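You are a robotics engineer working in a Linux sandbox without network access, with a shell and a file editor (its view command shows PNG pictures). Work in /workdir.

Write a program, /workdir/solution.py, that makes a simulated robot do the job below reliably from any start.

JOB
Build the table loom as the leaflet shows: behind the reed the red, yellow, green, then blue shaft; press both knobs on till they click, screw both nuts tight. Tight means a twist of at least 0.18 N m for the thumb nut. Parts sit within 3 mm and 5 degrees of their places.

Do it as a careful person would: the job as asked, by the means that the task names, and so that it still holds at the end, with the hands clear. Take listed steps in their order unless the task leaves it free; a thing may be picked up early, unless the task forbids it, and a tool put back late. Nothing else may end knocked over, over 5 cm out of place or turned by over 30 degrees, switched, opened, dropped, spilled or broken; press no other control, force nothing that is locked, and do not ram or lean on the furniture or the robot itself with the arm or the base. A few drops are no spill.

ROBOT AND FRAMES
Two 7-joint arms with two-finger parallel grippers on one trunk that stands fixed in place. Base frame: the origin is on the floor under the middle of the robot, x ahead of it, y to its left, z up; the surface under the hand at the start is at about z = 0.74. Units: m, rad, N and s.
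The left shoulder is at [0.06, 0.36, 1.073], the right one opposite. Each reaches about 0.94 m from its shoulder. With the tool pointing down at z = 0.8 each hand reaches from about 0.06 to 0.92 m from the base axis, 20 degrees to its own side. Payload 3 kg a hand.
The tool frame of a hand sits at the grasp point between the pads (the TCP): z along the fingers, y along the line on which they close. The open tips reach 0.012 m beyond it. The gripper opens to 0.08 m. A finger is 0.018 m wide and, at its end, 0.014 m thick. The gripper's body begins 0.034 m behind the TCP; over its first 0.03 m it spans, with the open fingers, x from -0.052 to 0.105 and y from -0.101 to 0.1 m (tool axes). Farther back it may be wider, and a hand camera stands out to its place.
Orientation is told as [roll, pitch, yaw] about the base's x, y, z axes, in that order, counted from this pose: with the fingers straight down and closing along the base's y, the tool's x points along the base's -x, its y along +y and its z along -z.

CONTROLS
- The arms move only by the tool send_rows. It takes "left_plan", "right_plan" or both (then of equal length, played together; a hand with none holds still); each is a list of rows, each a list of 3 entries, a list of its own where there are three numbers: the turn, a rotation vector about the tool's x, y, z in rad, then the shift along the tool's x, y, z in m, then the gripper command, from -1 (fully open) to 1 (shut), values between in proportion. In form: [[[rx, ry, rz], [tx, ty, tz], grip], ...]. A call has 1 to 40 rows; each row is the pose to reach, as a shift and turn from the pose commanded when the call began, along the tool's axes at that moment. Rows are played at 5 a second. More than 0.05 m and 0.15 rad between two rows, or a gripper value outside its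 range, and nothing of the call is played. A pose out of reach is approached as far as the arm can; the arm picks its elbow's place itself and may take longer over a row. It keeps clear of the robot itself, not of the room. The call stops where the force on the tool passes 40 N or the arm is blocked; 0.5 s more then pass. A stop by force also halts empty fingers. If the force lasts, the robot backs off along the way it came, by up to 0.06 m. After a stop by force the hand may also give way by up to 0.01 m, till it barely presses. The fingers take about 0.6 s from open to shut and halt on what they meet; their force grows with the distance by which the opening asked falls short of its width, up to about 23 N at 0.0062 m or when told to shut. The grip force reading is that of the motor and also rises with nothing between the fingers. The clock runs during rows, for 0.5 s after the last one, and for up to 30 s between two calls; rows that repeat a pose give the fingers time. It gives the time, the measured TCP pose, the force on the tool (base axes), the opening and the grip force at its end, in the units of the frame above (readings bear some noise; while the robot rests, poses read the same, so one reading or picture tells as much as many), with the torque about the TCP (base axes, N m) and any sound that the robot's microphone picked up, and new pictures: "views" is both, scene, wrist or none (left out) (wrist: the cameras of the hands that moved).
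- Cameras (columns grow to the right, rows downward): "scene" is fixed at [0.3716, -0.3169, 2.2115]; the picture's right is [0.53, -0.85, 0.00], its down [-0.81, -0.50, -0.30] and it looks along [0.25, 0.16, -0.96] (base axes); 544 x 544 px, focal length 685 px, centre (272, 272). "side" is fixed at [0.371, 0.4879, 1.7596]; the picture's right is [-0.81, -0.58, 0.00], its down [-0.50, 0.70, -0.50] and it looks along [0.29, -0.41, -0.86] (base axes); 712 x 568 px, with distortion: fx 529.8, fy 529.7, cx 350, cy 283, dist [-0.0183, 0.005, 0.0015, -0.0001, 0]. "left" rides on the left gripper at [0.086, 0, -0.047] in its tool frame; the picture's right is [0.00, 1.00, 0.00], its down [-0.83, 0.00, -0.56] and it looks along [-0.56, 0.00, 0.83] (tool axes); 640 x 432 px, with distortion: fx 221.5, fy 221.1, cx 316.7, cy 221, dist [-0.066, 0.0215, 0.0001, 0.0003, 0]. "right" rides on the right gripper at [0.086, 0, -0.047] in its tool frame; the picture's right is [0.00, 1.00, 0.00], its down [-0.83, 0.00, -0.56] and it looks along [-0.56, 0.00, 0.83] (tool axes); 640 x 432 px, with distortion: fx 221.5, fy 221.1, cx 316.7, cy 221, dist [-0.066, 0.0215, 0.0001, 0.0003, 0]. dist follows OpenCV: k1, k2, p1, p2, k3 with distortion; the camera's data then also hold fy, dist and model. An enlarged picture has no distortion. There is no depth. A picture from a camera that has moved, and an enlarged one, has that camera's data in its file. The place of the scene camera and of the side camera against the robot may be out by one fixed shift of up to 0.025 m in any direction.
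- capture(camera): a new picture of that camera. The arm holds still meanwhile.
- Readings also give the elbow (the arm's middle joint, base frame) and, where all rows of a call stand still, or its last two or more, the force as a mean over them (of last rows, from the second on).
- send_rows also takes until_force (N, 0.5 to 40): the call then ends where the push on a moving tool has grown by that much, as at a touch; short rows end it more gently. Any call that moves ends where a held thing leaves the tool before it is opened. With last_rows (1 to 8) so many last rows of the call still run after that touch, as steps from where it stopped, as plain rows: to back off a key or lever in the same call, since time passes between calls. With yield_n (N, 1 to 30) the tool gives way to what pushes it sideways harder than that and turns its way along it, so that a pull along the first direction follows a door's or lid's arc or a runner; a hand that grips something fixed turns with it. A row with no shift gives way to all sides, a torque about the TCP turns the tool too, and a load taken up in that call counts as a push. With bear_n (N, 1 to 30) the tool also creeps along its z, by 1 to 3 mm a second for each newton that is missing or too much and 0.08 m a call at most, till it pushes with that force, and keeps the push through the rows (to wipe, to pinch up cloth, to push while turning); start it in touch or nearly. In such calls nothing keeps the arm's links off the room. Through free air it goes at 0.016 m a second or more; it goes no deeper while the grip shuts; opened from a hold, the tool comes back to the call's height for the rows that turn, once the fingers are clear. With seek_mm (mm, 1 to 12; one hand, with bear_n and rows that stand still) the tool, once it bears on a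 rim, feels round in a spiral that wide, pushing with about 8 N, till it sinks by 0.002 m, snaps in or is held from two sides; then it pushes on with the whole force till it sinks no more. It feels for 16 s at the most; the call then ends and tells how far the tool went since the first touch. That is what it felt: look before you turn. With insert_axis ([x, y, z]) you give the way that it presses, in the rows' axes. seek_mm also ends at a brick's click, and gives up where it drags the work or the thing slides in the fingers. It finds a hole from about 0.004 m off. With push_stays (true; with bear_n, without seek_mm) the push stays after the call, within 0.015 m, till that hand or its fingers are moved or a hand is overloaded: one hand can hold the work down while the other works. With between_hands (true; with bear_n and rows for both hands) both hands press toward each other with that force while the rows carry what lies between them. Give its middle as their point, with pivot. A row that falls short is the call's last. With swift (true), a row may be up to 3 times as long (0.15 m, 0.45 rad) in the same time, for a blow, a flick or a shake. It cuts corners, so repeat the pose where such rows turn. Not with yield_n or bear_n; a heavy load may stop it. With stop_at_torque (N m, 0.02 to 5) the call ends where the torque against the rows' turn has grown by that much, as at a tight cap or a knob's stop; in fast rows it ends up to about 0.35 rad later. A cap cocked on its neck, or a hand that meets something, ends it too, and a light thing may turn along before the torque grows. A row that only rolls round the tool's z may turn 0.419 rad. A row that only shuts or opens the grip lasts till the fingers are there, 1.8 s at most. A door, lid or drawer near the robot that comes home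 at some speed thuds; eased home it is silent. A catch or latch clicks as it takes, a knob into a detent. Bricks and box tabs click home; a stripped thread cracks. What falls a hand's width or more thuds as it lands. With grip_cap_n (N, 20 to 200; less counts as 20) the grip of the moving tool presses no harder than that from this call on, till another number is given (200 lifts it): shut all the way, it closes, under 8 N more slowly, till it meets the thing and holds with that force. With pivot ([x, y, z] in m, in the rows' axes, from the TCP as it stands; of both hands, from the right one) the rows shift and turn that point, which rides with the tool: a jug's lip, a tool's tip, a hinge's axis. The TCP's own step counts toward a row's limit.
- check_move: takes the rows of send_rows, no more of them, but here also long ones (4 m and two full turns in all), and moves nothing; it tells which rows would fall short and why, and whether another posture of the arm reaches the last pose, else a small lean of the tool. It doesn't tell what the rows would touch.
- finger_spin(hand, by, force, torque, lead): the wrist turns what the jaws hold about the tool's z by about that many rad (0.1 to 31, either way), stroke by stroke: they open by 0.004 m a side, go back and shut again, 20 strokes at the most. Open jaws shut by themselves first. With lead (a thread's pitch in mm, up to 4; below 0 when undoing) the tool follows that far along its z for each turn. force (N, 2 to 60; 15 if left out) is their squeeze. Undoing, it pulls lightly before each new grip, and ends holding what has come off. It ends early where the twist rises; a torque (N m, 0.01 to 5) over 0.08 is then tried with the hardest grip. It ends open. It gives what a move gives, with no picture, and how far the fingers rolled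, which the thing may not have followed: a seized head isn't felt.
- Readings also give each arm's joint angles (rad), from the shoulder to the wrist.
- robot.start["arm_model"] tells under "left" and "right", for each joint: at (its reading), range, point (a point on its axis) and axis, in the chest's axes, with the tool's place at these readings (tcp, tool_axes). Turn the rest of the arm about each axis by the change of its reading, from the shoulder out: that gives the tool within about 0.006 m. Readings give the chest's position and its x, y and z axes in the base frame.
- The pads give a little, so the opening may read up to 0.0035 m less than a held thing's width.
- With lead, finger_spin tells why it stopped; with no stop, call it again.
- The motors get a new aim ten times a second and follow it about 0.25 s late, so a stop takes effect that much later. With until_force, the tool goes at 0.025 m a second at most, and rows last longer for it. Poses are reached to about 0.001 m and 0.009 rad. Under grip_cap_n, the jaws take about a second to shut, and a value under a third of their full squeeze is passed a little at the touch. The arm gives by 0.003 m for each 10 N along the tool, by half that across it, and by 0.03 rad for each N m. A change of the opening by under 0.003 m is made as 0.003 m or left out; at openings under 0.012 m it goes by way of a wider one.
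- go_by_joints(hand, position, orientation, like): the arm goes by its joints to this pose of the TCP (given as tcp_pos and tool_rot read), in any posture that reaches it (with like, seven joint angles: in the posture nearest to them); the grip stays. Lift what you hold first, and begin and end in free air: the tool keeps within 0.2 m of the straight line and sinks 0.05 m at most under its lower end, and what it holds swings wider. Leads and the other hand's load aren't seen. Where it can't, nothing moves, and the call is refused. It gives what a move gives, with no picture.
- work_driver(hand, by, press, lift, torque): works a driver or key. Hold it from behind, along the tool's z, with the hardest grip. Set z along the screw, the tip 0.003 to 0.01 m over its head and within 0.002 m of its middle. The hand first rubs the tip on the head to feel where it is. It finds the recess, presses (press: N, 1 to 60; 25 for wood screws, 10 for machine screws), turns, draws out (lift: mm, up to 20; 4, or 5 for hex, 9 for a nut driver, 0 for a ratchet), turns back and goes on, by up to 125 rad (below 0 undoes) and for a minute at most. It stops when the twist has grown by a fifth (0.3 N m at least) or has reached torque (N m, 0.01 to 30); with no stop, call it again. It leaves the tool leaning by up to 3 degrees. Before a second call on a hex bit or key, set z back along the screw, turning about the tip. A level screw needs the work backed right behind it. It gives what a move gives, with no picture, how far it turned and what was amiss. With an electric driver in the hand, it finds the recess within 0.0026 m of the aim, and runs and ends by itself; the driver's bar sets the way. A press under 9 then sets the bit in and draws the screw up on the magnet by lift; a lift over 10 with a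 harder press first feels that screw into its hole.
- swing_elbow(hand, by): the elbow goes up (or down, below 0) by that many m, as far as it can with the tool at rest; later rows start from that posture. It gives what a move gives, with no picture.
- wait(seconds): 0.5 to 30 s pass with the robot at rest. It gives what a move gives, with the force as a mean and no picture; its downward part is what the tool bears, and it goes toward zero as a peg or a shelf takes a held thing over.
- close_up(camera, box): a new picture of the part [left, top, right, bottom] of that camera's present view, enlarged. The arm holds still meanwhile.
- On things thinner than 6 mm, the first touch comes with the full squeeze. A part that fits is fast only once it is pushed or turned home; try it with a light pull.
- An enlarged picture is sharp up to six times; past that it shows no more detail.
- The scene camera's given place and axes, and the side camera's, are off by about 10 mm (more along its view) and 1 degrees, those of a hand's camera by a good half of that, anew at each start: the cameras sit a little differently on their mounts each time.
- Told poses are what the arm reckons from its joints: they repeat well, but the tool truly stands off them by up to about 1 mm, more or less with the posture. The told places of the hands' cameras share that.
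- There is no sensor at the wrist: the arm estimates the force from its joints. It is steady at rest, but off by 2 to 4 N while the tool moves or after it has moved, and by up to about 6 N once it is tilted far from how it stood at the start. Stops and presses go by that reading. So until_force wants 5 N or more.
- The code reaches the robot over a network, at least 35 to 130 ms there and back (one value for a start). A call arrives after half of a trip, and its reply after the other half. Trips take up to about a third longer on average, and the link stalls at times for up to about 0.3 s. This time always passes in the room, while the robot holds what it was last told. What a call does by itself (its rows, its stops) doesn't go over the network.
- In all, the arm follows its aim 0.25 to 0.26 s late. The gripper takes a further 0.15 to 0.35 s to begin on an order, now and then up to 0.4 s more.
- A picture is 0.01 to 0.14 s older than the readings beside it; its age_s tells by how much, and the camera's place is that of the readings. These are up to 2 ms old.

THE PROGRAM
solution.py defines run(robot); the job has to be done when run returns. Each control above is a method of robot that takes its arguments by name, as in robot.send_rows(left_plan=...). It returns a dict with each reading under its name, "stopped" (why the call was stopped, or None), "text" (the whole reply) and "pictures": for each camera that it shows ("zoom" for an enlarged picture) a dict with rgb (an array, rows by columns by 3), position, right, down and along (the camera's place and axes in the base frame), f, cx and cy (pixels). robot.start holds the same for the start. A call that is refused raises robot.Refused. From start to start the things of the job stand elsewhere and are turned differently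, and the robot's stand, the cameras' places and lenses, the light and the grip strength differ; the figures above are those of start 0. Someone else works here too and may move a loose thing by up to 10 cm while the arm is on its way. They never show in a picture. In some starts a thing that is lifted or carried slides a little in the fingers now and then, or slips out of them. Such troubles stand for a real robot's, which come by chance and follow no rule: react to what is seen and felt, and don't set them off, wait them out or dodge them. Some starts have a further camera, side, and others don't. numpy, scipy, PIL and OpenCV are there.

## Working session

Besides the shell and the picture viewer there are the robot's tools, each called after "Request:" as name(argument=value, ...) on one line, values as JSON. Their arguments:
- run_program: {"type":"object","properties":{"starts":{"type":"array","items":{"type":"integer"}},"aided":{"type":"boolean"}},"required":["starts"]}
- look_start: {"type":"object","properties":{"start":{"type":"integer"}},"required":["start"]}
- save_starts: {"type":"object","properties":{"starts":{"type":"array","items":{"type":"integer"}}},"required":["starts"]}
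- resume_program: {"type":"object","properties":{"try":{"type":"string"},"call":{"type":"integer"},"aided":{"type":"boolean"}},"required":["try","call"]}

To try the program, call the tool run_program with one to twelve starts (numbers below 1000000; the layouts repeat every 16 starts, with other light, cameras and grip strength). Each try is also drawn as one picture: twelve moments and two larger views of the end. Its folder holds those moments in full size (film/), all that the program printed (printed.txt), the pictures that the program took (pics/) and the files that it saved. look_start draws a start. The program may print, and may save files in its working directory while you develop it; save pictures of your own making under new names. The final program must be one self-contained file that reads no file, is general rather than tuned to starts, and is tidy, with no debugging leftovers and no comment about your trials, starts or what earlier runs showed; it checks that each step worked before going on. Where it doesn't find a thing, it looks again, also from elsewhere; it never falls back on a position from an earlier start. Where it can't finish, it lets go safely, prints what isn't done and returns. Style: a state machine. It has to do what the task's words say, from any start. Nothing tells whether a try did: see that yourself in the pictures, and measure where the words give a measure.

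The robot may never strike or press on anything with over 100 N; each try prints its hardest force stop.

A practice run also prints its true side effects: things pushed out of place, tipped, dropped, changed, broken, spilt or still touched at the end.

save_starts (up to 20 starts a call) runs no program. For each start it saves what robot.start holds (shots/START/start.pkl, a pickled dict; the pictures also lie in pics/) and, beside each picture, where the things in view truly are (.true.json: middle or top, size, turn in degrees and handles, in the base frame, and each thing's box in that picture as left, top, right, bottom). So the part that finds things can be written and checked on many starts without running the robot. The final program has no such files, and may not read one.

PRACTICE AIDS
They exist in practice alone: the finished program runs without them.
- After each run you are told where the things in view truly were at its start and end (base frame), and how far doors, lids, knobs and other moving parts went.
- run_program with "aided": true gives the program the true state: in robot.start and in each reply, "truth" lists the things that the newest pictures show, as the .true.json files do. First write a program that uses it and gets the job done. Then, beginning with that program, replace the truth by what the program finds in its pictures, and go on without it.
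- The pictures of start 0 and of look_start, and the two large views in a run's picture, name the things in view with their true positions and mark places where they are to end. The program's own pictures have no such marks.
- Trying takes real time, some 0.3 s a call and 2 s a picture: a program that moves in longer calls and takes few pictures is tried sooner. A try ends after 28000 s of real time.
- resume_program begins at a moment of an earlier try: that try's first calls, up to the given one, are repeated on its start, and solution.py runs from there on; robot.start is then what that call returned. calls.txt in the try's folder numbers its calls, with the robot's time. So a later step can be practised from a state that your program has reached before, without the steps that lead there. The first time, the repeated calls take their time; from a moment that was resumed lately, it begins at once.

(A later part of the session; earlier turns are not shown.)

```bash
cd /workdir && cat src/60_plan.py
```

```text
# ---------------------------------------------------------------- choosing hand and grip

FINGER_ROOM = (0.009, 0.006, 0.0035)
BACK_OFF = 0.07
SPARE_REACH = 0.02
MOST_WINDING = 148 * DEG
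AWKWARD = 4.0
DETOUR = 12.0


class Grasp:
    """How a form of part may be held: across its width, at a height and an offset along it (mm), with a tilt.

    Far offsets are not firm enough for fitting. Leans and rolls let the hand come at a slant to take the part.
    rooms are the gaps that the open fingers may keep; shortfall is by how much they may stop early.
    """

    def __init__(self, width, heights, offsets=(0,), tilts=(0,), leans=(0,), spins=2, rolls=(0,), places=(shift(),),
                 rooms=FINGER_ROOM, shortfall=2):
        self.width, self.leans, self.rooms, self.shortfall = width * MM, np.array(leans) * DEG, rooms, shortfall * MM
        self.thin = width < 10
        self.spins = [turn(z=2 * np.pi * k / spins) for k in range(spins)]
        self.rolls = [turn(x=roll * DEG) for roll in rolls]
        self.grips = []
        for (rank, height), offset, tilt in itertools.product(enumerate(heights), offsets, tilts):
            cost = 0.3 * rank + (offset / 30) ** 2 + (tilt / 25) ** 2
            for place, yaw in itertools.product(places, (0, np.pi)[:1 + (spins == 1)]):
                self.grips.append((cost, abs(offset) <= 40, place @ tool_at((offset * MM, 0, height * MM), yaw, tilt * DEG)))
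        self.grips.sort(key=first)


def first(option):
    return option[0]


def both_ways(*values):
    return (0,) + tuple(sign * value for value in values for sign in (1, -1))


GRASPS = {
    "base": Grasp(36.6, (25.5, 28), both_ways(18, 32), both_ways(10, 20, 30), spins=1,
                  places=pair(lambda s: upright(0.1167 * s, 0.014, 0, 90 * DEG))),
    "side": Grasp(16, (88, 94), both_ways(15), both_ways(10, 20, 30, 38)),
    "post": Grasp(22, (157, 164), both_ways(14, 28, 40), both_ways(10, 20, 30, 40, 48), both_ways(8), spins=1),
    "beam": Grasp(16, (16, 19), both_ways(20, 40, 70, 95), both_ways(10, 20, 30)),
    "top": Grasp(44, (14.5, 17), both_ways(20, 40, 70), both_ways(10, 20, 30)),
    "cap": Grasp(22, (27, 28.5), both_ways(20, 40, 65), both_ways(10, 20, 30)),
    "shaft": Grasp(6, (101, 104), (-12,), both_ways(10), both_ways(4, 8, 12, 16)),
    "reed": Grasp(8, (139,), (-18,), both_ways(10), both_ways(6, 12, 16, 20, 24)),
    "roller": Grasp(31, (1, 2.5), both_ways(15), both_ways(10, 20), spins=1, rolls=both_ways(10, 12, 13, 14, 15, 16),
                    rooms=FINGER_ROOM + (0.001,), shortfall=7),
    "knob": Grasp(33, (17, 19), (0,), (0, 15, 30, 40, 45, 50), spins=24),
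    "nut": Grasp(25, (14.5, 16.5), (0,), both_ways(15, 30), spins=12),
}


def raised(pose, height):
    return shift(z=height) @ pose


def backed(tool, way):
    return tool @ shift(z=-way)


def strain(arm, room, tools, opening):
    """What it costs to have the hand at all of these poses; infinite where it cannot be there."""
    slack = min(arm.slack(tool) for tool in tools)
    wound = abs(arm.winding(tools[0])[0])
    slant = np.arccos(min(1, -tools[0][2, 2]))
    if not 0 <= slack < WRIST_REACH - WRIST_FOLDED or wound > MOST_WINDING or slant > 56 * DEG:
        return np.inf
    cost = 2 * np.exp(-slack / 0.015) + (wound / MOST_WINDING) ** 6 + slant ** 2
    for pose in arm.shunned:
        distance, angle = apart(pose, tools[0])
        cost += 6 * np.exp(-(distance / 0.15) ** 2 - (angle / 0.3) ** 2)
    hand = hand_boxes(opening)
    for wanted, placed in ((0.002, [(hand, tool) for tool in tools]), (0.004, [(np.array(HAND_BODY), tools[0])]),
                           (0.01, [arm.limb(tools[0])])):
        gap = 5 * wanted
        for boxes, pose in placed:
            gap = room.gap(boxes, pose, gap)
            if gap < 0:
                return np.inf
        cost += 3 * np.exp(-gap / wanted)
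    return cost


class Move:
    """One hand takes a part by a grip and brings it to a goal: a seat or a free spot."""

    def __init__(self, cost, arm, part, grip, taking, goal):
        self.cost, self.arm, self.part, self.grip, self.goal = cost, arm, part, grip, goal
        self.spin, self.lean, self.opening = taking
        self.origin = part.pose
        self.seat, self.place = None, None
        self.attempts, self.retries, self.turns, self.proven = 0, 0, 0.0, False

    def tool(self):
        return taking_tool(self.origin, self.grip, self.spin, self.lean)

    def fill(self):
        """Takes the part to be in its seat."""
        self.part.pose, self.part.seat, self.part.place, self.seat.part = self.goal, self.seat, self.place, self.part


def taking_tool(pose, grip, spin, lean):
    """The tool's pose on a standing part. With a lean the fingers pinch it at a slant, and deeper, as it will sag."""
    return pose @ spin @ shift(*grip[:3, 3] - 0.035 * lean ** 2 * UP) @ turn(x=lean) @ shift(*-grip[:3, 3]) @ grip


def best_taking(arm, bench, part, pose, grip):
    """The cheapest way to take a part that stands at pose: its cost, and spin, lean and opening."""
    grasp, best = part.grasp, (np.inf, None)
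    others, holding = bench.room(part), hand_boxes(grasp.width)
    for spin in (spin @ roll for spin in grasp.spins for roll in grasp.rolls):
        room = None
        for lean in grasp.leans:
            tool = taking_tool(pose, grip, spin, lean)
            tools, lifted = [tool, backed(tool, 0.02), backed(tool, 0.045)], raised(tool, 0.02)
            if (lean / 0.15) ** 2 > best[0] or any(arm.slack(t) < 0 for t in tools + [lifted]):
                continue
            if others.gap(holding, lifted, 0.002) < 0.002:
                continue
            room = room or Room(bench.solids(part) + [bench.table, (part.shape, pose @ spin)])
            for spare in grasp.rooms:
                opening = grasp.width + 2 * spare + 0.024 * abs(np.sin(lean))
                cost = strain(arm, room, tools, opening) + (lean / 0.15) ** 2
                if cost < best[0]:
                    best = cost, (spin, lean, opening)
    return best


def best_putting(arm, bench, part, goal, grip, seat=None):
    """The cheapest way to put a held part at goal: its cost, and the goal as the part is to be turned."""
    grasp, best = part.grasp, (np.inf, None)
    if seat and part.name == "nut" and grip[2, 2] > -0.999:
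        return best
    if seat and part.name == "knob" and goal[1, 2] * arm.sign < 0:
        return best
    room, (drop, depth) = bench.room(part), (seat.drop, seat.depth) if seat else (0, 0.01)
    for spin in grasp.spins:
        tools = [goal @ spin @ shift(z=way) @ grip for way in (drop, (drop + depth) / 2, depth + 0.01)]
        cost = strain(arm, room, tools + [backed(tools[0], 0.03)], grasp.width + 2 * grasp.rooms[-1])
        if cost < best[0]:
            best = cost, goal @ spin
    return best


# An option is a tuple of cost, hand, grip and what has been worked out for it. Lists of options are sorted by cost.

def holds(arms, part, any_grip=False):
    return [(cost, arm, grip, None) for cost, firm, grip in part.grasp.grips if firm or any_grip for arm in arms]


def worked_out(options, work):
    """The options for which work(hand, grip) finds a way, with the cost of that way added."""
    ways = [(cost, arm, grip, *work(arm, grip)) for cost, arm, grip, _ in options]
    return sorted(((cost + extra, arm, grip, way) for cost, arm, grip, extra, way in ways if extra < np.inf), key=first)


def cheapest(options, work):
    """The option that costs least together with the way that work finds for it: that cost, the option and the way."""
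    best = np.inf, None, None
    for option in options:
        if option[0] >= best[0]:
            break
        extra, way = work(*option[1:3])
        best = min(best, (option[0] + extra, option, way), key=first)
    return best


def taker(bench, part, pose):
    return lambda arm, grip: best_taking(arm, bench, part, pose, grip)


def putter(bench, part, goal, seat=None):
    return lambda arm, grip: best_putting(arm, bench, part, goal, grip, seat)


def ways_to_seat(arms, bench, part, seat):
    return worked_out(holds(arms, part), putter(bench, part, bench.base.pose @ seat.pose, seat))


def best_move(bench, part, puttings):
    """The move for the cheapest way to put a part by which it can also be taken, or None."""
    cost, option, taking = cheapest(puttings, taker(bench, part, part.pose))
    return option and Move(cost, option[1], part, option[2], taking, option[3])


def viewpoint(arm, room, part, tool):
    """A pose behind the one that takes a part, from which the camera sees the part's near end."""
    behind = backed(tool, BACK_OFF)
    ends = apply(part.pose, part.shape.bounds * (1, 0, 0) + part.shape.bounds[1, 2] * UP)
    for notch in range(6):
        pose = arm.drawn_in(shift(*0.012 * notch * behind[:3, 0] * (1 - UP)) @ behind @ turn(y=6 * DEG * notch))
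        seen = apply(inverse(pose @ arm.lens), ends)
        if np.all(seen[:, 1] > -0.75 * seen[:, 2]) and strain(arm, room, [pose], arm.opening) < np.inf:
            return pose
    return arm.drawn_in(behind)


def vantages(arm, room, mouth):
    """Poses of the tool on one level: over the mouth of a seat, then where the camera sees past the load."""
    part, spots = arm.load, [(0, 0)]
    if not part.kind.round:
        eye = (inverse(arm.held) @ arm.lens)[:3, 3]
        along = np.sign(eye[0]) * (min(part.shape.bounds[1, 0], 0.115) + 0.02 - abs(eye[0]))
        half, top = part.shape.bounds[1, 1:]
        aside = np.clip(half * (eye[2] + 0.035) / (eye[2] - top) + 0.015, 0.045, 0.075)
        spots += [(along, side * aside) for side in (-1, 1)]
    hand = hand_boxes(arm.width)
    for level in np.arange(0.035, 0.2, 0.015):
        tools = [arm.drawn_in(mouth @ shift(*spot, level) @ inverse(arm.held)) for spot in spots]
        way = arm.through(tools[0], tools[1:] + tools[:1], step=0.015)
        if all(min(room.gap(hand, tool), room.gap(part.shape.filled, tool @ arm.held)) > 0.012 for tool in way):
            break
    return tools


def lookout(arm, bench, part, goal, tools):
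    """A pose, clear of the other hand at tools, from which a camera best tells how far along itself a part lies."""
    shape, best = part.shape, (0.001, None)
    worker = [solid for tool in tools for solid in arm.other.bulk(tool)]
    room, near = bench.room(part), Room(worker)
    for azimuth, away, rise in itertools.product(np.arange(20, 100, 15) * DEG, (0.38, 0.44, 0.5), (0.4, 0.7)):
        tool = tool_at((0, 0, 0), -arm.sign * azimuth, -25 * DEG)
        eye = apply(goal, shape.middle) + away * (unit(tool[:3, 0] * (1 - UP)) + rise * UP)
        tool = shift(*eye - (tool @ arm.lens)[:3, 3]) @ tool
        if backed(tool, WRIST_BACK)[0, 3] < 0.2 or strain(arm, room, [tool], arm.width) > 2:
            continue
        if any(room.gap(solid.boxes, at) < 0.04 or near.gap(solid.boxes, at, 0.07) < 0.07 for solid, at in arm.bulk(tool)):
            continue
        local = apply(inverse(goal), eye)
        points, tangents = shape.outline(local)
        seen = ~shape.hides(local, points) & ~screened(eye, apply(goal, points), bench.solids(part) + worker[:2])
        normals = unit(np.cross(tangents, points - local))
        slopes = np.c_[normals, np.cross(points, normals)[:, 1]][seen] / (0.003 * np.linalg.norm(local))
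        known = np.diag(np.array([0.01, 0.0005, 0.003, 0.03]) ** -2)
        best = min(best, (np.sqrt(inverse(slopes.T @ slopes + known)[0, 0]), tool), key=first)
    note("lookout", best[0] * 1e3, None if best[1] is None else (round(arm.winding(best[1])[1] / DEG), best[1][:3, 3].round(2).tolist()))
    return best[1]


def backing_tool(arm, bench, roller):
    """Where shut fingers stand against the short end of a roller's axle."""
    end = upright(*apply(roller.pose, np.array([-0.123, 0, 0])), yaw_of(bench.base.pose))
    tools = [end @ turn(x=lean) @ turn(y=-5 * DEG) @ tool_at((-0.009, 0, 0.003), yaw)
             for yaw in (0, np.pi) for lean in np.array(both_ways(10, 20, 30)) * DEG]
    room = bench.room()
    return min(tools, key=lambda tool: strain(arm, room, [shift(*-0.005 * end[:3, 0]) @ tool], SHUT))


def spots_to_park(bench, later, part):
    """Upright poses on the table that have room around them now and on a later bench, nearest to the part first."""
    grain, margin = 0.03, 0.022
    taken = [[solid] for solid in bench.solids(part) + later.solids(part)]
    blocked = ~bench.free | bench.cells(taken + [[(b.base.shape, b.base.pose) for b in (bench, later)]], margin)
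    blocked[:5], blocked[:, :10], blocked[:, -10:] = True, True, True
    front, right = bench.bounds[0] + (0.012 + part.shape.bounds[1, 1], 0.0)
    yaws = [0] if part.kind.round else np.arange(0, np.pi * (1 + part.kind.flips), np.pi / 4)
    poses = [upright(x, y, TABLE_Z, yaw) for x in np.arange(front, 0.9, grain)
             for y in np.arange(right, bench.bounds[1, 1], grain) for yaw in yaws]
    for pose in sorted(poses, key=lambda pose: np.linalg.norm(pose[:3, 3] - part.pose[:3, 3])):
        corners = apply(pose, part.shape.corners)[:, :2]
        if np.all((corners > bench.bounds[0]) & (corners < bench.bounds[1])):
            if not (bench.cells([[(part.shape, pose)]]) & blocked).any():
                yield pose


def parking_move(bench, later, part, takings, onward):
    """A move to a free spot from which, on the later bench, one of the onward options can follow; or None."""
    best, found = None, 0
    for spot in spots_to_park(bench, later, part):
        cost, option, goal = cheapest(takings, putter(bench, part, spot))
        prospect = cheapest(onward, taker(later, part, spot))[0] if option else np.inf
        if prospect < DETOUR + AWKWARD:
            cost += prospect + 4 * apart(spot, part.pose)[0]
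            if not best or cost < best.cost:
                best = Move(cost, option[1], part, option[2], option[3], goal)
            found += 1 if prospect < DETOUR else 0.2
            if found >= 10:
                break
    return best


def resting_place(arm, bench, origin):
    """Where a hand can set its load down: where it came from, else in another stand or on the table."""
    part = arm.load
    stands = [pose for shape, pose in bench.stands if shape is STANDS.get(part.kind.form)]
    free = [pose for pose in stands if all(apart(pose, other.pose)[0] > 0.02 for other in bench.parts)]
    for goal in itertools.chain([origin], free, spots_to_park(bench, bench, part)):
        putting = best_putting(arm, bench, part, goal, inverse(arm.held))[1]
        if putting is not None:
            return putting
    return origin


def clearing_move(arms, bench, steps):
    """Parks a part that lies in the way of the base, or that would be hard to take when its turn comes."""
    base, goal = bench.base, bench.workplace()
    swept = bench.cells([] if goal is None else [[(base.shape, base.pose), (base.shape, goal)]], 0.008)
    for part in bench.parts:
        if part is base or part.seat or part.kind.form in STANDS:
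            continue
        later, seats = bench.foreseen(steps, part)
        in_way = (bench.cells([[(part.shape, part.pose)]]) & swept).any()
        cost = np.inf if in_way else cheapest(holds(arms, part), taker(later, part, part.pose))[0]
        if cost > AWKWARD:
            takings = worked_out(holds(arms, part, any_grip=True), taker(bench, part, part.pose))
            if takings and takings[0][0] < cost - 2:
                onward = [option for seat in seats for option in ways_to_seat(arms, later, part, seat)]
                onward += [(DETOUR + option[0], *option[1:]) for option in holds(arms, part)]
                move = parking_move(bench, later, part, takings, sorted(onward, key=first))
                if move:
                    return move
    return None


def drawing_move(arms, bench):
    """The move that draws the base to where the hands reach all of the loom; None once it is there."""
    base, goal = bench.base, bench.workplace()
    return None if goal is None else best_move(bench, base, worked_out(holds(arms, base), putter(bench, base, goal)))


def fitting_move(arms, bench, seats):
    """A move for the hardest of the seats that a part can go to directly, else to a spot on the way; or None."""
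    direct, relays = [], []
    for seat in seats:
        parts = bench.loose(seat.kind)
        options = ways_to_seat(arms, bench, parts[0], seat) if parts else []
        moves = [move for move in (best_move(bench, part, options) for part in parts) if move]
        for move in sorted(moves, key=lambda move: move.cost)[:1]:
            move.seat, move.place = seat, inverse(bench.base.pose) @ move.goal
            direct.append(move)
        relays += [(part, options) for part in parts if options and part.kind.form not in STANDS]
    if direct:
        return max(direct, key=lambda move: move.cost)
    for part, options in relays:
        takings = worked_out(holds(arms, part, any_grip=True), taker(bench, part, part.pose))
        move = parking_move(bench, bench, part, takings, options)
        if move:
            return move
    return None
```

```bash
cd /workdir && cat src/70_hands.py
```

```text
# ---------------------------------------------------------------- moving about and looking

CARRY_ROOM = 0.03
LOOKOUT = 1.04
SURE = 0.45
OUT_OF_REACH = "out of reach"


def patch(y, half, xs=(0.45, 1.05)):
    """The corners of a strip across the table."""
    return [(x, y + side * half, TABLE_Z) for x in xs for side in (-1, 1)]


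def outskirts(shape, pose):
    """The corners of a box that holds a placed solid with some room to spare."""
    return apply(pose, shape.corners + 0.012 * np.sign(shape.corners - shape.middle))


class Hands:
    """Both arms at the bench: their ways through free air and what their cameras find."""

    def __init__(self, robot):
        self.robot = robot
        self.arms = [Arm(robot, name) for name in HANDS]
        self.arms[0].other, self.arms[1].other = self.arms[::-1]
        self.bench, self.lost = None, None

    def route(self, arm, goal, spare):
        """The lowest way up, across and down that keeps hand and load clear of the known things."""
        if not self.bench:
            return [goal]
        room, hand = self.bench.room(arm.load), hand_boxes(arm.width)

        def gap(tool):
            gaps = [room.gap(hand, tool), room.gap(*arm.limb(tool))]
            if arm.load:
                gaps.append(room.gap(arm.load.shape.filled, tool @ arm.held))
            return min(gaps)

        start, best = arm.pose, (-np.inf, None)
        ends = gap(start), gap(goal)
        for level in min(start[2, 3], goal[2, 3]) + np.arange(0, 0.42, 0.03):
            tops = [arm.drawn_in(raised(end, max(0, level - end[2, 3])), spare) for end in (start, goal)]
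            legs = ((start, tops[0], ends[0]), (*tops, CARRY_ROOM), (tops[1], goal, ends[1]))
            lack = min(gap(tool) - min(needed, CARRY_ROOM) for a, b, needed in legs
                       for tool in arm.between(a, b, step=0.02))
            if lack > best[0] + 0.001:
                best = lack, tops + [goal]
            if lack > -0.002:
                break
        return best[1]

    def reach(self, arm, goal, spare):
        """Tries to take a hand to a pose in free air. Returns what kept it from there, or None."""
        if apart(arm.pose, goal)[0] < 0.03 and apart(arm.pose, goal)[1] < 0.1:
            stopped = arm.go(goal, step=0.015)
        else:
            stopped = arm.go(*self.route(arm, goal, spare), step=0.035 if arm.load else 0.045)
        distance, angle = apart(arm.pose, goal)
        return stopped or (OUT_OF_REACH if distance > 0.01 or angle > 0.08 else None)

    def cross(self, arm, goal):
        """Takes a hand to a pose; if the arm falls short, once more from a fresh posture."""
        arm.watching = False
        trouble = self.reach(arm, goal, 0)
        if trouble == OUT_OF_REACH:
            self.reach(arm, arm.home, 0.03)
            arm.unwind()
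            trouble = self.reach(arm, goal, 0.03)
        if trouble:
            arm.shunned.append(goal)
            raise Setback(f"the {arm.name} hand did not get to its place: {trouble}")

    def send_home(self, arm):
        """Takes a hand out of the way, and its elbow back up if that has swung aside."""
        if apart(arm.pose, arm.home)[0] > 0.05:
            self.cross(arm, arm.home)
            if abs(arm.joints[2]) > 0.45:
                arm.unwind()

    def travel(self, arm, goal):
        self.send_home(arm.other)
        self.cross(arm, goal)

    def look_from(self, arm, tool, points):
        self.travel(arm, arm.drawn_in(tool, SPARE_REACH))
        return arm.look(points)

    def squeeze(self, arm, way):
        """Moves one hand by a short way and the other by as much against it. Returns the force between them."""
        goals = {arm: shift(*way) @ arm.aim, arm.other: shift(*-way) @ arm.other.aim}
        plans = [hand.plan([goal] * 2) for hand, goal in goals.items()]
        reply = self.robot.send_rows(**plans[0], **plans[1])
        for hand, goal in goals.items():
            hand.read(reply)
            hand.aim = hand.pose if reply["stopped"] else goal
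        return (arm.other.force - arm.force) @ unit(way) / 2

    def look_from_above(self, y, half=0.2):
        """A view straight down on a strip of the table, by the nearer hand."""
        return self.look_from(self.arms[int(y < 0)], tool_at((0.72, y, 1.16), np.pi, 28 * DEG), patch(y, half))

    def look_from_front(self, y, half=0.22):
        return self.look_from(self.arms[int(y < 0)], tool_at((0.6, y, 1.13)), patch(y, half))

    def look_over(self, part):
        """Views of the loom and of one part in it, from above and from two sides."""
        base, (x, y, _) = self.bench.base, part.pose[:3, 3]
        arm, views = self.arms[int(y < base.pose[1, 3] + 0.05)], []
        loom = apply(base.pose @ shift(z=0.08), 1.1 * base.shape.corners)
        for ahead, yaw in ((-0.02, 0), (0.02, np.pi)):
            views += [self.look_from(arm, tool_at((x + ahead, y, 1.03), yaw * -arm.sign), loom)]
            views += [] if part is base else self.study(arm, part.shape, part.pose)
        return views

    def look_around(self, point, half=0.17):
        """Views of what lies about a point, from three sides."""
        arm = max(self.arms, key=lambda arm: arm.slack(tool_at((*point[:2], LOOKOUT))))
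        wound, yaw = arm.winding(tool_at((*point[:2], LOOKOUT)))
        views = []
        for third in (-1, 0, 1):
            tool = tool_at((*point[:2], LOOKOUT), yaw - wound + third * 115 * DEG) @ shift(0.05)
            views.append(self.look_from(arm, tool, around(point, half) * (1 - UP) + TABLE_Z * UP))
        return views

    def find_table(self, aside):
        """Looks over the table with both cameras. Returns its bounds and about where the base lies."""
        views = []
        for arm in self.arms:
            y = 0.25 * arm.sign + aside
            self.cross(arm, tool_at((0.6, y, 1.13)))
            wide = arm.look(patch(y, 0.7))
            arm.white = wide.white = table_white(wide)
            views += [wide, arm.look(patch(y, 0.22))]
        bounds = table_bounds(views)
        return bounds, rough_place(views, KINDS["base"], bounds)

    def calibrate(self, arm, base):
        """Learns how a camera sits on its hand by looking at the base from four sides. Returns the base's pose."""
        shape, s, views = SHAPES["base"], arm.sign, []
        corners = apply(base @ shift(z=0.02), shape.corners * 1.08)
        for x, y, z, yaw, tilt in ((-0.14, -0.03, 1.0, 60, 0), (-0.1, 0, 1.0, 0, 0), (-0.1, 0.04, 1.0, -90, 0),
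                                   (-0.09, 0.02, 1.02, -175, 22)):
            tool = tool_at((base[0, 3] + x, base[1, 3] + y * s, z), yaw * s * DEG, tilt * DEG)
            views.append(self.look_from(arm, tool, corners))
        for _ in range(2):
            fits = [(np.eye(4), base @ turn(z=flip)) for flip in (0, np.pi)]
            for _ in range(3):
                fits = [calibrate(views, shape, *fit[:2]) for fit in fits]
            mount, pose, merit = max(fits, key=lambda fit: fit[2])
            note("calibrate", str([round(fit[2], 2) for fit in fits]), mount, pose)
            if merit > 0.72:
                arm.mount = mount
                return pose
            base = rough_place(views, KINDS["base"], base[:2, 3] + [[-0.12], [0.12]])
            if base is None:
                break
        raise Setback(f"the {arm.name} camera does not make out the base")

    def sweep(self, bounds, aside=0.0):
        """Views of the whole table from above and from the front."""
        right, left = bounds[:, 1] + (0.26, -0.16)
        ys = np.linspace(left, right, 5) + aside
        views = []
        for strip in (ys[ys >= 0], ys[ys < 0][::-1]):
            views += [self.look_from_above(y) for y in strip[::-1]]
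            views += [self.look_from_front(y) for y in strip[::2]]
        return views

    def spot(self, views, name, bounds=None):
        """Enters in the bench those parts of a kind that it lacks and that the views show."""
        bench, kind = self.bench, KINDS[name]
        if len(bench.named(name)) < kind.count:
            for merit, pose in candidates(views, kind, bench.bounds if bounds is None else bounds, bench.solids()):
                fixed = [solid for solid in bench.solids() if solid[0] is not STANDS.get(kind.form)]
                clear = Room(fixed).gap(kind.shape.filled, pose) > -0.006
                if merit > SURE and clear and len(bench.named(name)) < kind.count:
                    bench.add(name, pose)
        return len(bench.named(name)) == kind.count

    def find_base(self, views):
        """Looks for the base, with what is fitted in it, about where it was. Tells whether it is found."""
        bench, base = self.bench, self.bench.base
        wide = base.pose[:2, 3] + np.array([[-1], [1]]) * (0.12 + base.kind.margin)
        room = np.ones(plan_view(views[0], views[0].tone, wide, 0)[1].shape, bool)
        guesses = [base.pose] + [pose for view in views for _, pose in propose(view, base.kind, wide, room, 2)]
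        fits = []
        for guess in guesses:
            guess = guess @ turn(z=np.pi * (guess[:3, 0] @ base.pose[:3, 0] < 0))
            fits.append(settle(views, bench.whole(), guess, standing(base.shape, 0.008), bench.unfitted()))
        pose, merit = max(fits, key=lambda fit: fit[1])
        note("found base", merit, inverse(base.pose) @ pose, views, [(base.shape, pose)])
        if merit > SURE:
            bench.move_base(pose)
        return merit > SURE

    def study(self, arm, shape, pose):
        """Views of a solid: the whole of it and, where it is long, each end enlarged."""
        views = [arm.look(outskirts(shape, pose))]
        if shape.bounds[1, 0] > 0.05:
            for end in shape.bounds[:, 0]:
                near = np.c_[np.clip(shape.corners[:, 0], end - 0.06, end + 0.06), shape.corners[:, 1:]]
                views.append(arm.look(apply(pose, near)))
        return views

    def post_watcher(self, arm, goal, tools):
        """Brings the idle hand to where it sees the other one's load go to a goal, if there is such a place."""
        watcher = arm.other
        tool = None if watcher.watching else lookout(watcher, self.bench, arm.load, goal, tools)
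        if tool is not None:
            self.cross(watcher, tool)
            watcher.watching = True

    def watch(self, watcher, part):
        """The view of a hand that watches a part, set right by what it shows of the loom. A list of one or none."""
        if not watcher.watching:
            return []
        bench, base = self.bench, self.bench.base
        view = watcher.look(np.vstack([outskirts(thing.shape, thing.pose) for thing in (part, base)]))
        spread = np.array([0.003, 0.003, 0.003, 0.004, 0.004, 0.006])
        pose, merit = settle([view], bench.whole(), base.pose, spread, bench.solids(*bench.frame(), watcher.other.load))
        note("watch", merit, inverse(base.pose) @ pose)
        view.pose = base.pose @ inverse(pose) @ view.pose
        return [view] * (merit > SURE)

    def feel(self, arm, hanging=False):
        """Measures how the load sits between the fingers. Returns how well it is seen.

        A thin plate that hangs free may also lean towards one finger. How far a long part has slid along its
        length shows only to a watching hand.
        """
        part, pivot, merit = arm.load, inverse(arm.held)[:3, 3], -1
        views = [arm.look(outskirts(part.shape, arm.pose @ arm.held))]
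        part.pose = pose = arm.pose @ arm.held
        views += self.watch(arm.other, part)
        for view in views:
            view.load = []
        sliding, tipping, turning = part.kind.round or len(views) > 1, part.name != "nut", not part.kind.round
        spreads = [(play if sliding else 0.0005, 0.0003, play, 0.002, 10 * play * tipping, 0.003 * turning)
                   for play in (0.0005, 0.003, 0.009)]
        if hanging and part.grasp.thin:
            spreads.insert(1, (0.001, 0.0003, 0.003, 0.06, 0.01, 0.003))
        for spread in spreads:
            fit = settle(views, part.shape, pose, np.array(spread), self.bench.solids(part), pivot)
            if fit[1] > merit + 0.05:
                pose, merit = fit
            if merit > 0.9:
                break
        note("held", merit, inverse(part.pose) @ pose, views, [(part.shape, pose)])
        if merit > SURE:
            part.pose, arm.held = pose, inverse(arm.pose) @ pose
        return merit

    def gauge(self, views, seat):
        """Measures where the base and the hosts of a seat stand."""
        bench, base = self.bench, self.bench.base
        loads = [arm.load for arm in self.arms]
        spread = np.array([0.004, 0.004, 0.001, 0.003, 0.003, 0.02])
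        pose, merit = settle(views, bench.whole(), base.pose, spread, bench.solids(*bench.frame(), *loads))
        note("base", merit, inverse(base.pose) @ pose)
        if merit < SURE:
            self.lost = base
            raise Setback("the loom is not where it was")
        bench.move_base(pose)
        for host in bench.hosts(seat):
            spread = np.array([0.0025 if host.kind.form == "roller" else 0.0005, 0.0005, 0.0003, 0.012, 0.002, 0.004])
            pose, seen = settle(views, host.shape, base.pose @ host.place, spread, bench.solids(host, *loads))
            note("host", seen, inverse(base.pose @ host.place) @ pose)
            host.pose = pose if seen > SURE else host.pose

    def examine(self, views, part):
        """Measures a fitted part. Returns its pose, if it is seen, and whether that is in its place."""
        bench, best = self.bench, (None, SURE)
        goal = bench.actual(part.seat, part.place)
        for play in (0.001, 0.003, 0.008):
            spread = np.array([play, 0.001, play, 0.012, 0.02, 0.006])
            if part.kind.round:
                spread = np.array([0.001, 0.001, play, 0.003, 0.003, 0])
            fit = settle(views, part.shape, goal, spread, bench.solids(part))
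            best = fit if fit[1] > best[1] + 0.1 else best
        pose = best[0]
        note("examine", part.seat.name, best[1], None if pose is None else inverse(goal) @ pose, views, [(part.shape, goal if pose is None else pose)])
        if pose is None:
            return None, False
        middle = part.shape.middle
        off = apply(inverse(goal) @ pose, middle) - middle
        return pose, np.abs(off[1:]).max() < 0.003 and apart(goal, pose)[1] < 3 * DEG
```

```bash
cd /workdir && cat src/90_machine.py
```

```text
# ---------------------------------------------------------------- the state machine

NUDGES = MM * np.array([(0, 0)] + sorted(itertools.product(both_ways(0.9, 1.8, 2.7, 3.6), both_ways(0.9, 1.8)),
                                         key=lambda nudge: np.hypot(nudge[0], 1.7 * nudge[1]))[:19])
MOST_RETRIES, MOST_REPEATS, MOST_SETBACKS, MOST_MOVES = 2, 6, 40, 90
SINKING_FORCE = 11
THREAD_PITCH = 0.001
FEWEST_TURNS, MOST_TURNS = 4, 16
TIGHT, TIGHTER = 0.22, 0.3


class Builder(Hands):
    """Each state is a method that does one step, checks it and returns the name of the next state.

    A step that fails raises Setback, which leads to the state recover.
    """

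    def __init__(self, robot):
        super().__init__(robot)
        self.steps = leaflet()
        self.move, self.moves = None, 0
        self.setbacks, self.doubts = [], []

    def run(self, state="survey"):
        while state != "done":
            try:
                state = getattr(self, state)()
            except (Setback, self.robot.Refused) as trouble:
                print("Setback:", trouble)
                self.setbacks.append(str(trouble))
                hopeless = self.setbacks.count(str(trouble)) > MOST_REPEATS or len(self.setbacks) > MOST_SETBACKS
                state = "give_up" if hopeless else "recover"

    @property
    def aside(self):
        """How far to shift the points of view, so that a second look differs from the first."""
        return (0, 0.08, -0.08)[len(self.setbacks) % 3]

    def open_seats(self):
        return [[seat for seat in step if not seat.part] for step in self.steps if not all(seat.part for seat in step)]

    def at_hand(self):
        """Whether a part for the next step of the leaflet is known, if a step is left."""
        return all(any(self.bench.loose(seat.kind) for seat in step) for step in self.open_seats()[:1])

    def let_go(self, arm, opening):
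        arm.load = None
        arm.jaws(opening)
        arm.go(arm.drawn_in(backed(arm.pose, BACK_OFF)), step=0.015)

    def set_down(self, arm, goal):
        """Lowers the load onto the table or into a stand; where it catches on the way, it tries spots nearby."""
        self.feel(arm, hanging=True)
        for nudge in NUDGES[:15]:
            tool = goal @ shift(*nudge) @ inverse(arm.held)
            arm.go(raised(tool, 0.018), step=0.01)
            arm.close_in(tool)
            note("down", inverse(goal) @ arm.pose @ arm.held, arm.force)
            if arm.point[2] - tool[2, 3] < 0.006:
                break
        arm.load.pose = goal

    # ---- finding things

    def survey(self):
        bounds, base = self.find_table(self.aside)
        if base is None:
            raise Setback("the base is not in sight")
        for arm in self.arms[::-1]:
            base = self.calibrate(arm, base)
        views = self.sweep(bounds)
        bounds[0, 0] = table_bounds(views)[0, 0]
        self.bench = Bench(bounds, base)
        self.take_stock(views)
        if self.bench.lacking():
            self.take_stock(views + self.sweep(bounds, 0.08))
        return "choose"

    def take_stock(self, views):
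        bench = self.bench
        for name in bench.lacking():
            self.spot(views, name)
        bench.free = bare(views, bench.bounds, TABLE_Z) | bench.cells([[solid] for solid in bench.solids()], 0.025)
        note("stock", bench.lacking(), views[:9], bench.solids())

    def search(self):
        bench, part = self.bench, self.lost
        if part:
            if part is not bench.base and part in bench.parts:
                bench.parts.remove(part)
            y = part.pose[1, 3] + self.aside
            views = [self.look_from_above(y), self.look_from_front(y)]
            if part is not bench.base:
                near = np.clip(part.pose[:2, 3] + [[-0.13], [0.13]], *bench.bounds)
                self.spot(views, part.name, near)
                note("search", bench.lacking(), views, bench.solids())
            elif not self.find_base(views):
                raise Setback("the base is not in sight")
            self.lost = None
            if not bench.lacking():
                return "choose"
        self.take_stock(self.sweep(bench.bounds, self.aside))
        if not self.at_hand():
            raise Setback(f"no {self.open_seats()[0][0].kind} is in sight")
        return "choose"

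    def choose(self):
        bench, steps = self.bench, self.open_seats()
        self.move, self.moves = None, self.moves + 1
        if self.moves > MOST_MOVES:
            return "give_up"
        if self.lost or not self.at_hand():
            return "search"
        if not steps:
            return "inspect"
        drawn = bench.workplace() is None
        self.move = (clearing_move(self.arms, bench, steps)
                     or (fitting_move(self.arms, bench, steps[0]) if drawn else drawing_move(self.arms, bench)))
        if not self.move:
            self.lost = next(part for seat in steps[0] for part in bench.loose(seat.kind)) if drawn else bench.base
            raise Setback(f"no hand can bring the {self.lost.name} to its place")
        return "sight"

    # ---- fetching a part

    def sight(self):
        move, bench = self.move, self.bench
        arm, part = move.arm, move.part
        arm.opening = move.opening
        self.travel(arm, viewpoint(arm, bench.room(), part, move.tool()))
        views = self.study(arm, part.shape, part.pose)
        pose, merit = locate(views, part.kind, part.pose, bench.solids(part))
        note("sight", merit, inverse(part.pose) @ pose, views, [(part.shape, pose)])
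        missing = f"the {part.name} is not where it was"
        if merit < SURE / (1 + (self.setbacks[-1:] == [missing])):
            self.lost = part
            raise Setback(missing)
        part.pose = move.origin = pose
        return "take"

    def take(self):
        move = self.move
        arm, part, tool = move.arm, move.part, move.tool()
        self.lost = part
        arm.go(backed(tool, 0.028), step=0.02)
        if all(arm.close_in(tool) and apart(arm.pose, tool)[0] > part.grasp.shortfall for _ in range(2)):
            raise Setback(f"the fingers met something on their way to the {part.name}")
        arm.jaws(SHUT)
        note("take", arm.width * 1e3, inverse(tool) @ arm.pose, arm.force)
        if not -0.0025 < arm.width - part.grasp.width < 0.0025 + 0.01 * abs(move.lean):
            arm.jaws(move.opening)
            raise Setback(f"the {part.name} is not between the fingers")
        slid = twist(untwist(inverse(tool) @ arm.pose) * (1, 0, 1, 0, 1, 0))
        self.lost, arm.load, arm.held = None, part, inverse(move.grip @ slid)
        return "draw" if part is self.bench.base else "carry"

    def draw(self):
        move = self.move
        arm, base = move.arm, move.part
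        arm.held = inverse(arm.pose) @ base.pose
        stopped = arm.go(move.goal @ inverse(arm.held), step=0.008, until_force=25)
        note("draw", arm.width * 1e3, stopped, arm.force)
        base.pose, self.lost = arm.pose @ arm.held, base
        self.let_go(arm, move.opening)
        if stopped:
            raise Setback("the base has met something")
        return "search"

    def carry(self):
        move = self.move
        arm, part = move.arm, move.part
        arm.go(raised(arm.pose, 0.025), step=0.008)
        way = (move.seat.depth if move.seat else 0) + 0.012
        self.travel(arm, move.goal @ shift(z=way) @ move.grip)
        note("carry", arm.width * 1e3)
        return "park" if not move.seat else "brace" if part.name == "knob" else "aim"

    def park(self):
        move = self.move
        self.set_down(move.arm, move.goal)
        self.let_go(move.arm, move.opening)
        return "choose"

    # ---- setting a part into its seat

    def aim(self):
        move, bench = self.move, self.bench
        arm, part, seat = move.arm, move.part, move.seat
        mouth, views = move.goal @ shift(z=seat.depth), []
        ends = part.shape.bounds[:, 0].clip(-0.11, 0.11) * (not part.kind.round)
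        over, *aside = vantages(arm, bench.room(part), mouth)
        if not part.kind.round:
            self.post_watcher(arm, move.goal, [move.goal @ inverse(arm.held), over, *aside])
        arm.go(over, step=0.025)
        if self.feel(arm, hanging=True) < SURE:
            raise Setback(f"the {part.name} hangs askew in the fingers")
        for tool in aside or [over]:
            arm.go(tool, step=0.025)
            views.append(arm.look(apply(bench.base.pose @ shift(z=0.05), 2 * bench.base.shape.corners)))
            views += [arm.look(apply(mouth, around((x, 0, 0), 0.035))) for x in np.unique(ends)]
        self.gauge(views, seat)
        note("aim", views, [(p.shape, p.pose) for p in bench.parts if p.place is not None])
        move.goal = bench.actual(seat, move.place)
        note("goal", inverse(bench.base.pose @ move.place) @ move.goal)
        arm.go(over, move.goal @ shift(z=seat.depth + 0.02) @ inverse(arm.held), step=0.025)
        self.feel(arm, hanging=True)
        return "insert"

    def height(self):
        """How far the load still is from its place, along the axis of its seat."""
        arm = self.move.arm
        return (inverse(self.move.goal) @ arm.pose @ arm.held)[2, 3]

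    def poise(self):
        """Holds the load just outside its seat; each further attempt tries another spot nearby."""
        move = self.move
        arm = move.arm
        if move.attempts == len(NUDGES):
            move.retries = MOST_RETRIES
            raise Setback(f"the {move.seat.name} does not go in")
        goal = move.goal @ shift(*NUDGES[move.attempts])
        move.attempts += 1
        if arm.go(goal @ shift(z=move.seat.depth + 0.003) @ inverse(arm.held), step=0.005, until_force=18):
            raise Setback(f"something is in the way of the {move.seat.name}")
        arm.centre(arm.held[:3, 3], goal)
        note("over", inverse(move.goal) @ arm.pose @ arm.held)

    def sway(self):
        """Rocks the load on its way into a pocket of the base, so that an end that catches slips off the rim."""
        move = self.move
        beats = np.arange(1, 25)
        ways = np.c_[2 * np.sin(beats * np.pi / 4), 0.9 * np.sin(beats * np.pi / 3), np.linspace(-1, -5, len(beats))] * MM
        ways[:, 2] += move.seat.depth - self.height()
        move.arm.play([shift(*move.goal[:3, :3] @ way) @ move.arm.aim for way in ways], until_force=SINKING_FORCE)

    def withdraw(self):
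        move = self.move
        move.arm.go(shift(*move.goal[:3, 2] * (move.seat.depth + 0.004 - self.height())) @ move.arm.pose, step=0.005)

    def sink(self, level):
        """Lowers the load along the seat's axis to a level above its place. Tells whether both of its ends follow."""
        move = self.move
        arm, part = move.arm, move.part
        arm.close_in(shift(*move.goal[:3, 2] * (level - 0.0005 - self.height())) @ arm.aim, SINKING_FORCE)
        self.feel(arm)
        ends = apply(inverse(move.goal) @ part.pose, part.shape.bounds * (1, 0, 0))[:, 2]
        note("sink", inverse(move.goal) @ part.pose, ends * 1e3, arm.force)
        return ends.max() - level < 0.0033 and np.ptp(ends) < 0.004

    def insert(self):
        move = self.move
        seat = move.seat
        self.poise()
        if move.attempts > 1 and not seat.hosts:
            self.sway()
        started = max(seat.depth - 0.006, seat.drop)
        if not self.sink(started) or (started > seat.drop + 0.001 and not self.sink(seat.drop)):
            self.withdraw()
            return "aim" if move.attempts % 4 == 1 else "insert"
        return "screw" if move.part.name == "nut" else "release"

    # ---- screwing a nut on

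    def spin(self, angle, torque):
        """Turns the nut and centres the fingers on it again. Tells whether its twist has reached the torque."""
        move = self.move
        arm = move.arm
        rolled, stopped = arm.spin(angle, THREAD_PITCH, torque)
        move.turns += rolled / (2 * np.pi)
        note("spin", rolled, stopped, inverse(move.goal) @ arm.pose @ arm.held, arm.width * 1e3)
        way = max(0, move.seat.drop - move.turns * THREAD_PITCH)
        arm.go(shift(*apply(move.goal, move.grip[:3, 3] + way * UP) - arm.point) @ arm.pose, step=0.005)
        return stopped

    def screw(self):
        move = self.move
        move.arm.load = None
        if move.turns > MOST_TURNS:
            self.doubts.append(f"the {move.seat.name} may not be tight")
            return "release"
        return "tighten" if self.spin(4 * np.pi, TIGHT) else "screw"

    def tighten(self):
        move = self.move
        self.spin(1.5, TIGHTER)
        if not self.spin(1.5, TIGHT):
            return "screw"
        move.proven = move.turns > FEWEST_TURNS
        return "release"

    # ---- pressing a knob on

    def brace(self):
        move, bench = self.move, self.bench
        helper, (roller,) = move.arm.other, bench.hosts(move.seat)
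        helper.opening = SHUT
        outward = -bench.base.pose[:3, 0]
        self.cross(helper, raised(shift(*0.012 * outward) @ backing_tool(helper, bench, roller), 0.08))
        views = [helper.look(apply(bench.base.pose, 2 * bench.base.shape.corners)),
                 helper.look(apply(roller.pose, roller.shape.corners))]
        self.gauge(views, move.seat)
        note("brace", views, [(p.shape, p.pose) for p in bench.parts if p.place is not None])
        tool = backing_tool(helper, bench, roller)
        helper.go(shift(*0.008 * outward) @ tool, step=0.02)
        helper.close_in(tool, 6)
        note("braced", inverse(tool) @ helper.pose, helper.force)
        return "align"

    def align(self):
        move, bench = self.move, self.bench
        arm, seat = move.arm, move.seat
        goal = bench.actual(seat, move.place)
        eye = (inverse(arm.held) @ arm.lens)[:2, 3]
        aside = -unit(eye) * max(np.linalg.norm(eye), 0.025)
        arm.go(goal @ shift(*aside, seat.depth + 0.01) @ inverse(arm.held), step=0.012)
        self.feel(arm)
        views = [arm.look(apply(goal, around((0, 0, 0.01), 0.016)))]
        stub, merit = settle(views, STUB, goal, np.array([0.004, 0.004, 0.001, 0, 0, 0]))
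        note("stub", merit, inverse(goal) @ stub, views, [(STUB, stub)])
        move.goal = stub if merit > SURE else goal
        return "press"

    def press(self):
        move = self.move
        arm, seat, inward = move.arm, move.seat, -move.goal[:3, 2]
        helper = arm.other
        self.poise()
        arm.told = ""
        arm.close_in(shift(*inward * (seat.depth + 0.001)) @ arm.aim, 6)
        force = 0
        for _ in range(24):
            if "snap" in arm.told or force > (34 if self.height() < 0.011 else 9):
                break
            force = self.squeeze(arm, 0.0015 * inward)
            note("push", inverse(move.goal) @ arm.pose @ arm.held, force, (arm.point - helper.point) @ inward * 1e3)
        if "snap" not in arm.told:
            self.squeeze(arm, -0.0003 * max(force, 1) * inward)
            self.withdraw()
            return "align"
        arm.load, move.proven = None, True
        move.fill()
        self.squeeze(arm, -0.0003 * max(force, 1) * inward)
        arm.jaws(0.042)
        helper.go(shift(*inward * 0.012) @ helper.pose, step=0.01)
        self.send_home(helper)
        return "release"

    # ---- checking the work

    def release(self):
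        move = self.move
        move.fill()
        self.let_go(move.arm, max(move.arm.width, move.part.grasp.width + 2 * FINGER_ROOM[-1]))
        return "choose" if move.proven else "check"

    def check(self):
        arm, part = self.move.arm, self.move.part
        if not self.examine(self.study(arm, part.shape, part.pose) + self.watch(arm.other, part), part)[1]:
            return "recheck"
        part.pose = self.bench.actual(part.seat, part.place)
        return "choose"

    def recheck(self):
        part = self.move.part
        views = self.look_over(part)
        self.gauge(views, part.seat)
        pose, home = self.examine(views, part)
        if not home:
            name, part.seat.part, part.seat, part.place = part.seat.name, None, None, None
            part.pose, self.lost = (part.pose, part) if pose is None else (pose, None)
            raise Setback(f"the {name} does not sit in its place")
        part.pose = self.bench.actual(part.seat, part.place)
        return "choose"

    def inspect(self):
        bench = self.bench
        views = self.look_over(bench.base)
        self.gauge(views, self.steps[0][0])
        for part in bench.parts:
            if part.kind.form in ("beam", "top", "cap") and not self.examine(views, part)[1]:
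                self.doubts.append(f"the {part.seat.name} looks out of its place")
        for arm in self.arms:
            self.send_home(arm)
        print("All steps of the leaflet are done" + "".join(", but " + doubt for doubt in self.doubts) + ".")
        return "done"

    # ---- after a setback

    def put_down(self, arm):
        """Sets a load down where it can be taken again."""
        move, part = self.move, arm.load
        if part is self.bench.base:
            part.pose, self.lost = arm.pose @ arm.held, part
        else:
            goal = resting_place(arm, self.bench, move.origin @ move.spin)
            self.travel(arm, raised(goal @ inverse(arm.held), 0.03))
            self.set_down(arm, goal)
            part.pose = goal @ inverse(move.spin)
        self.let_go(arm, move.opening)

    def clear_hands(self):
        """Empties both hands and takes them away from the work. Tells whether a lost load may lie in its seat."""
        move, landed = self.move, False
        for arm in sorted(self.arms, key=lambda arm: arm.load is not None):
            if arm.bereft:
                part, arm.load = arm.load, None
                part.pose = arm.pose @ arm.held
                landed = move.seat and part.name != "knob" and np.linalg.norm((part.pose - move.goal)[:2, 3]) < 0.02
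                self.lost = None if landed else part
            elif arm.load:
                self.put_down(arm)
            if arm.point[2] < 1.0:
                arm.go(arm.drawn_in(backed(arm.pose, 0.04)), step=0.01)
            self.send_home(arm)
        return landed

    def recover(self):
        move = self.move
        if move and move.turns and not move.proven and move.retries < MOST_RETRIES:
            move.retries += 1
            return "screw"
        if move and move.seat and move.arm.load and not move.arm.bereft:
            off = (inverse(move.goal) @ move.arm.pose @ move.arm.held)[:3, 3]
            if np.hypot(*off[:2]) < 0.01 and off[2] < move.seat.depth:
                self.withdraw()
            if move.retries < MOST_RETRIES and not self.lost:
                move.retries, move.attempts = move.retries + 1, 0
                return "carry"
        if self.clear_hands():
            self.move.fill()
            return "recheck"
        return "choose" if self.bench else "survey"

    def give_up(self):
        try:
            self.clear_hands()
        except (Setback, self.robot.Refused) as trouble:
            print("The hands are not clear:", trouble)
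        print("Not done:", ", ".join(seat.name for step in self.open_seats() for seat in step) or "the last look")
        return "done"


def run(robot):
    Builder(robot).run()
```

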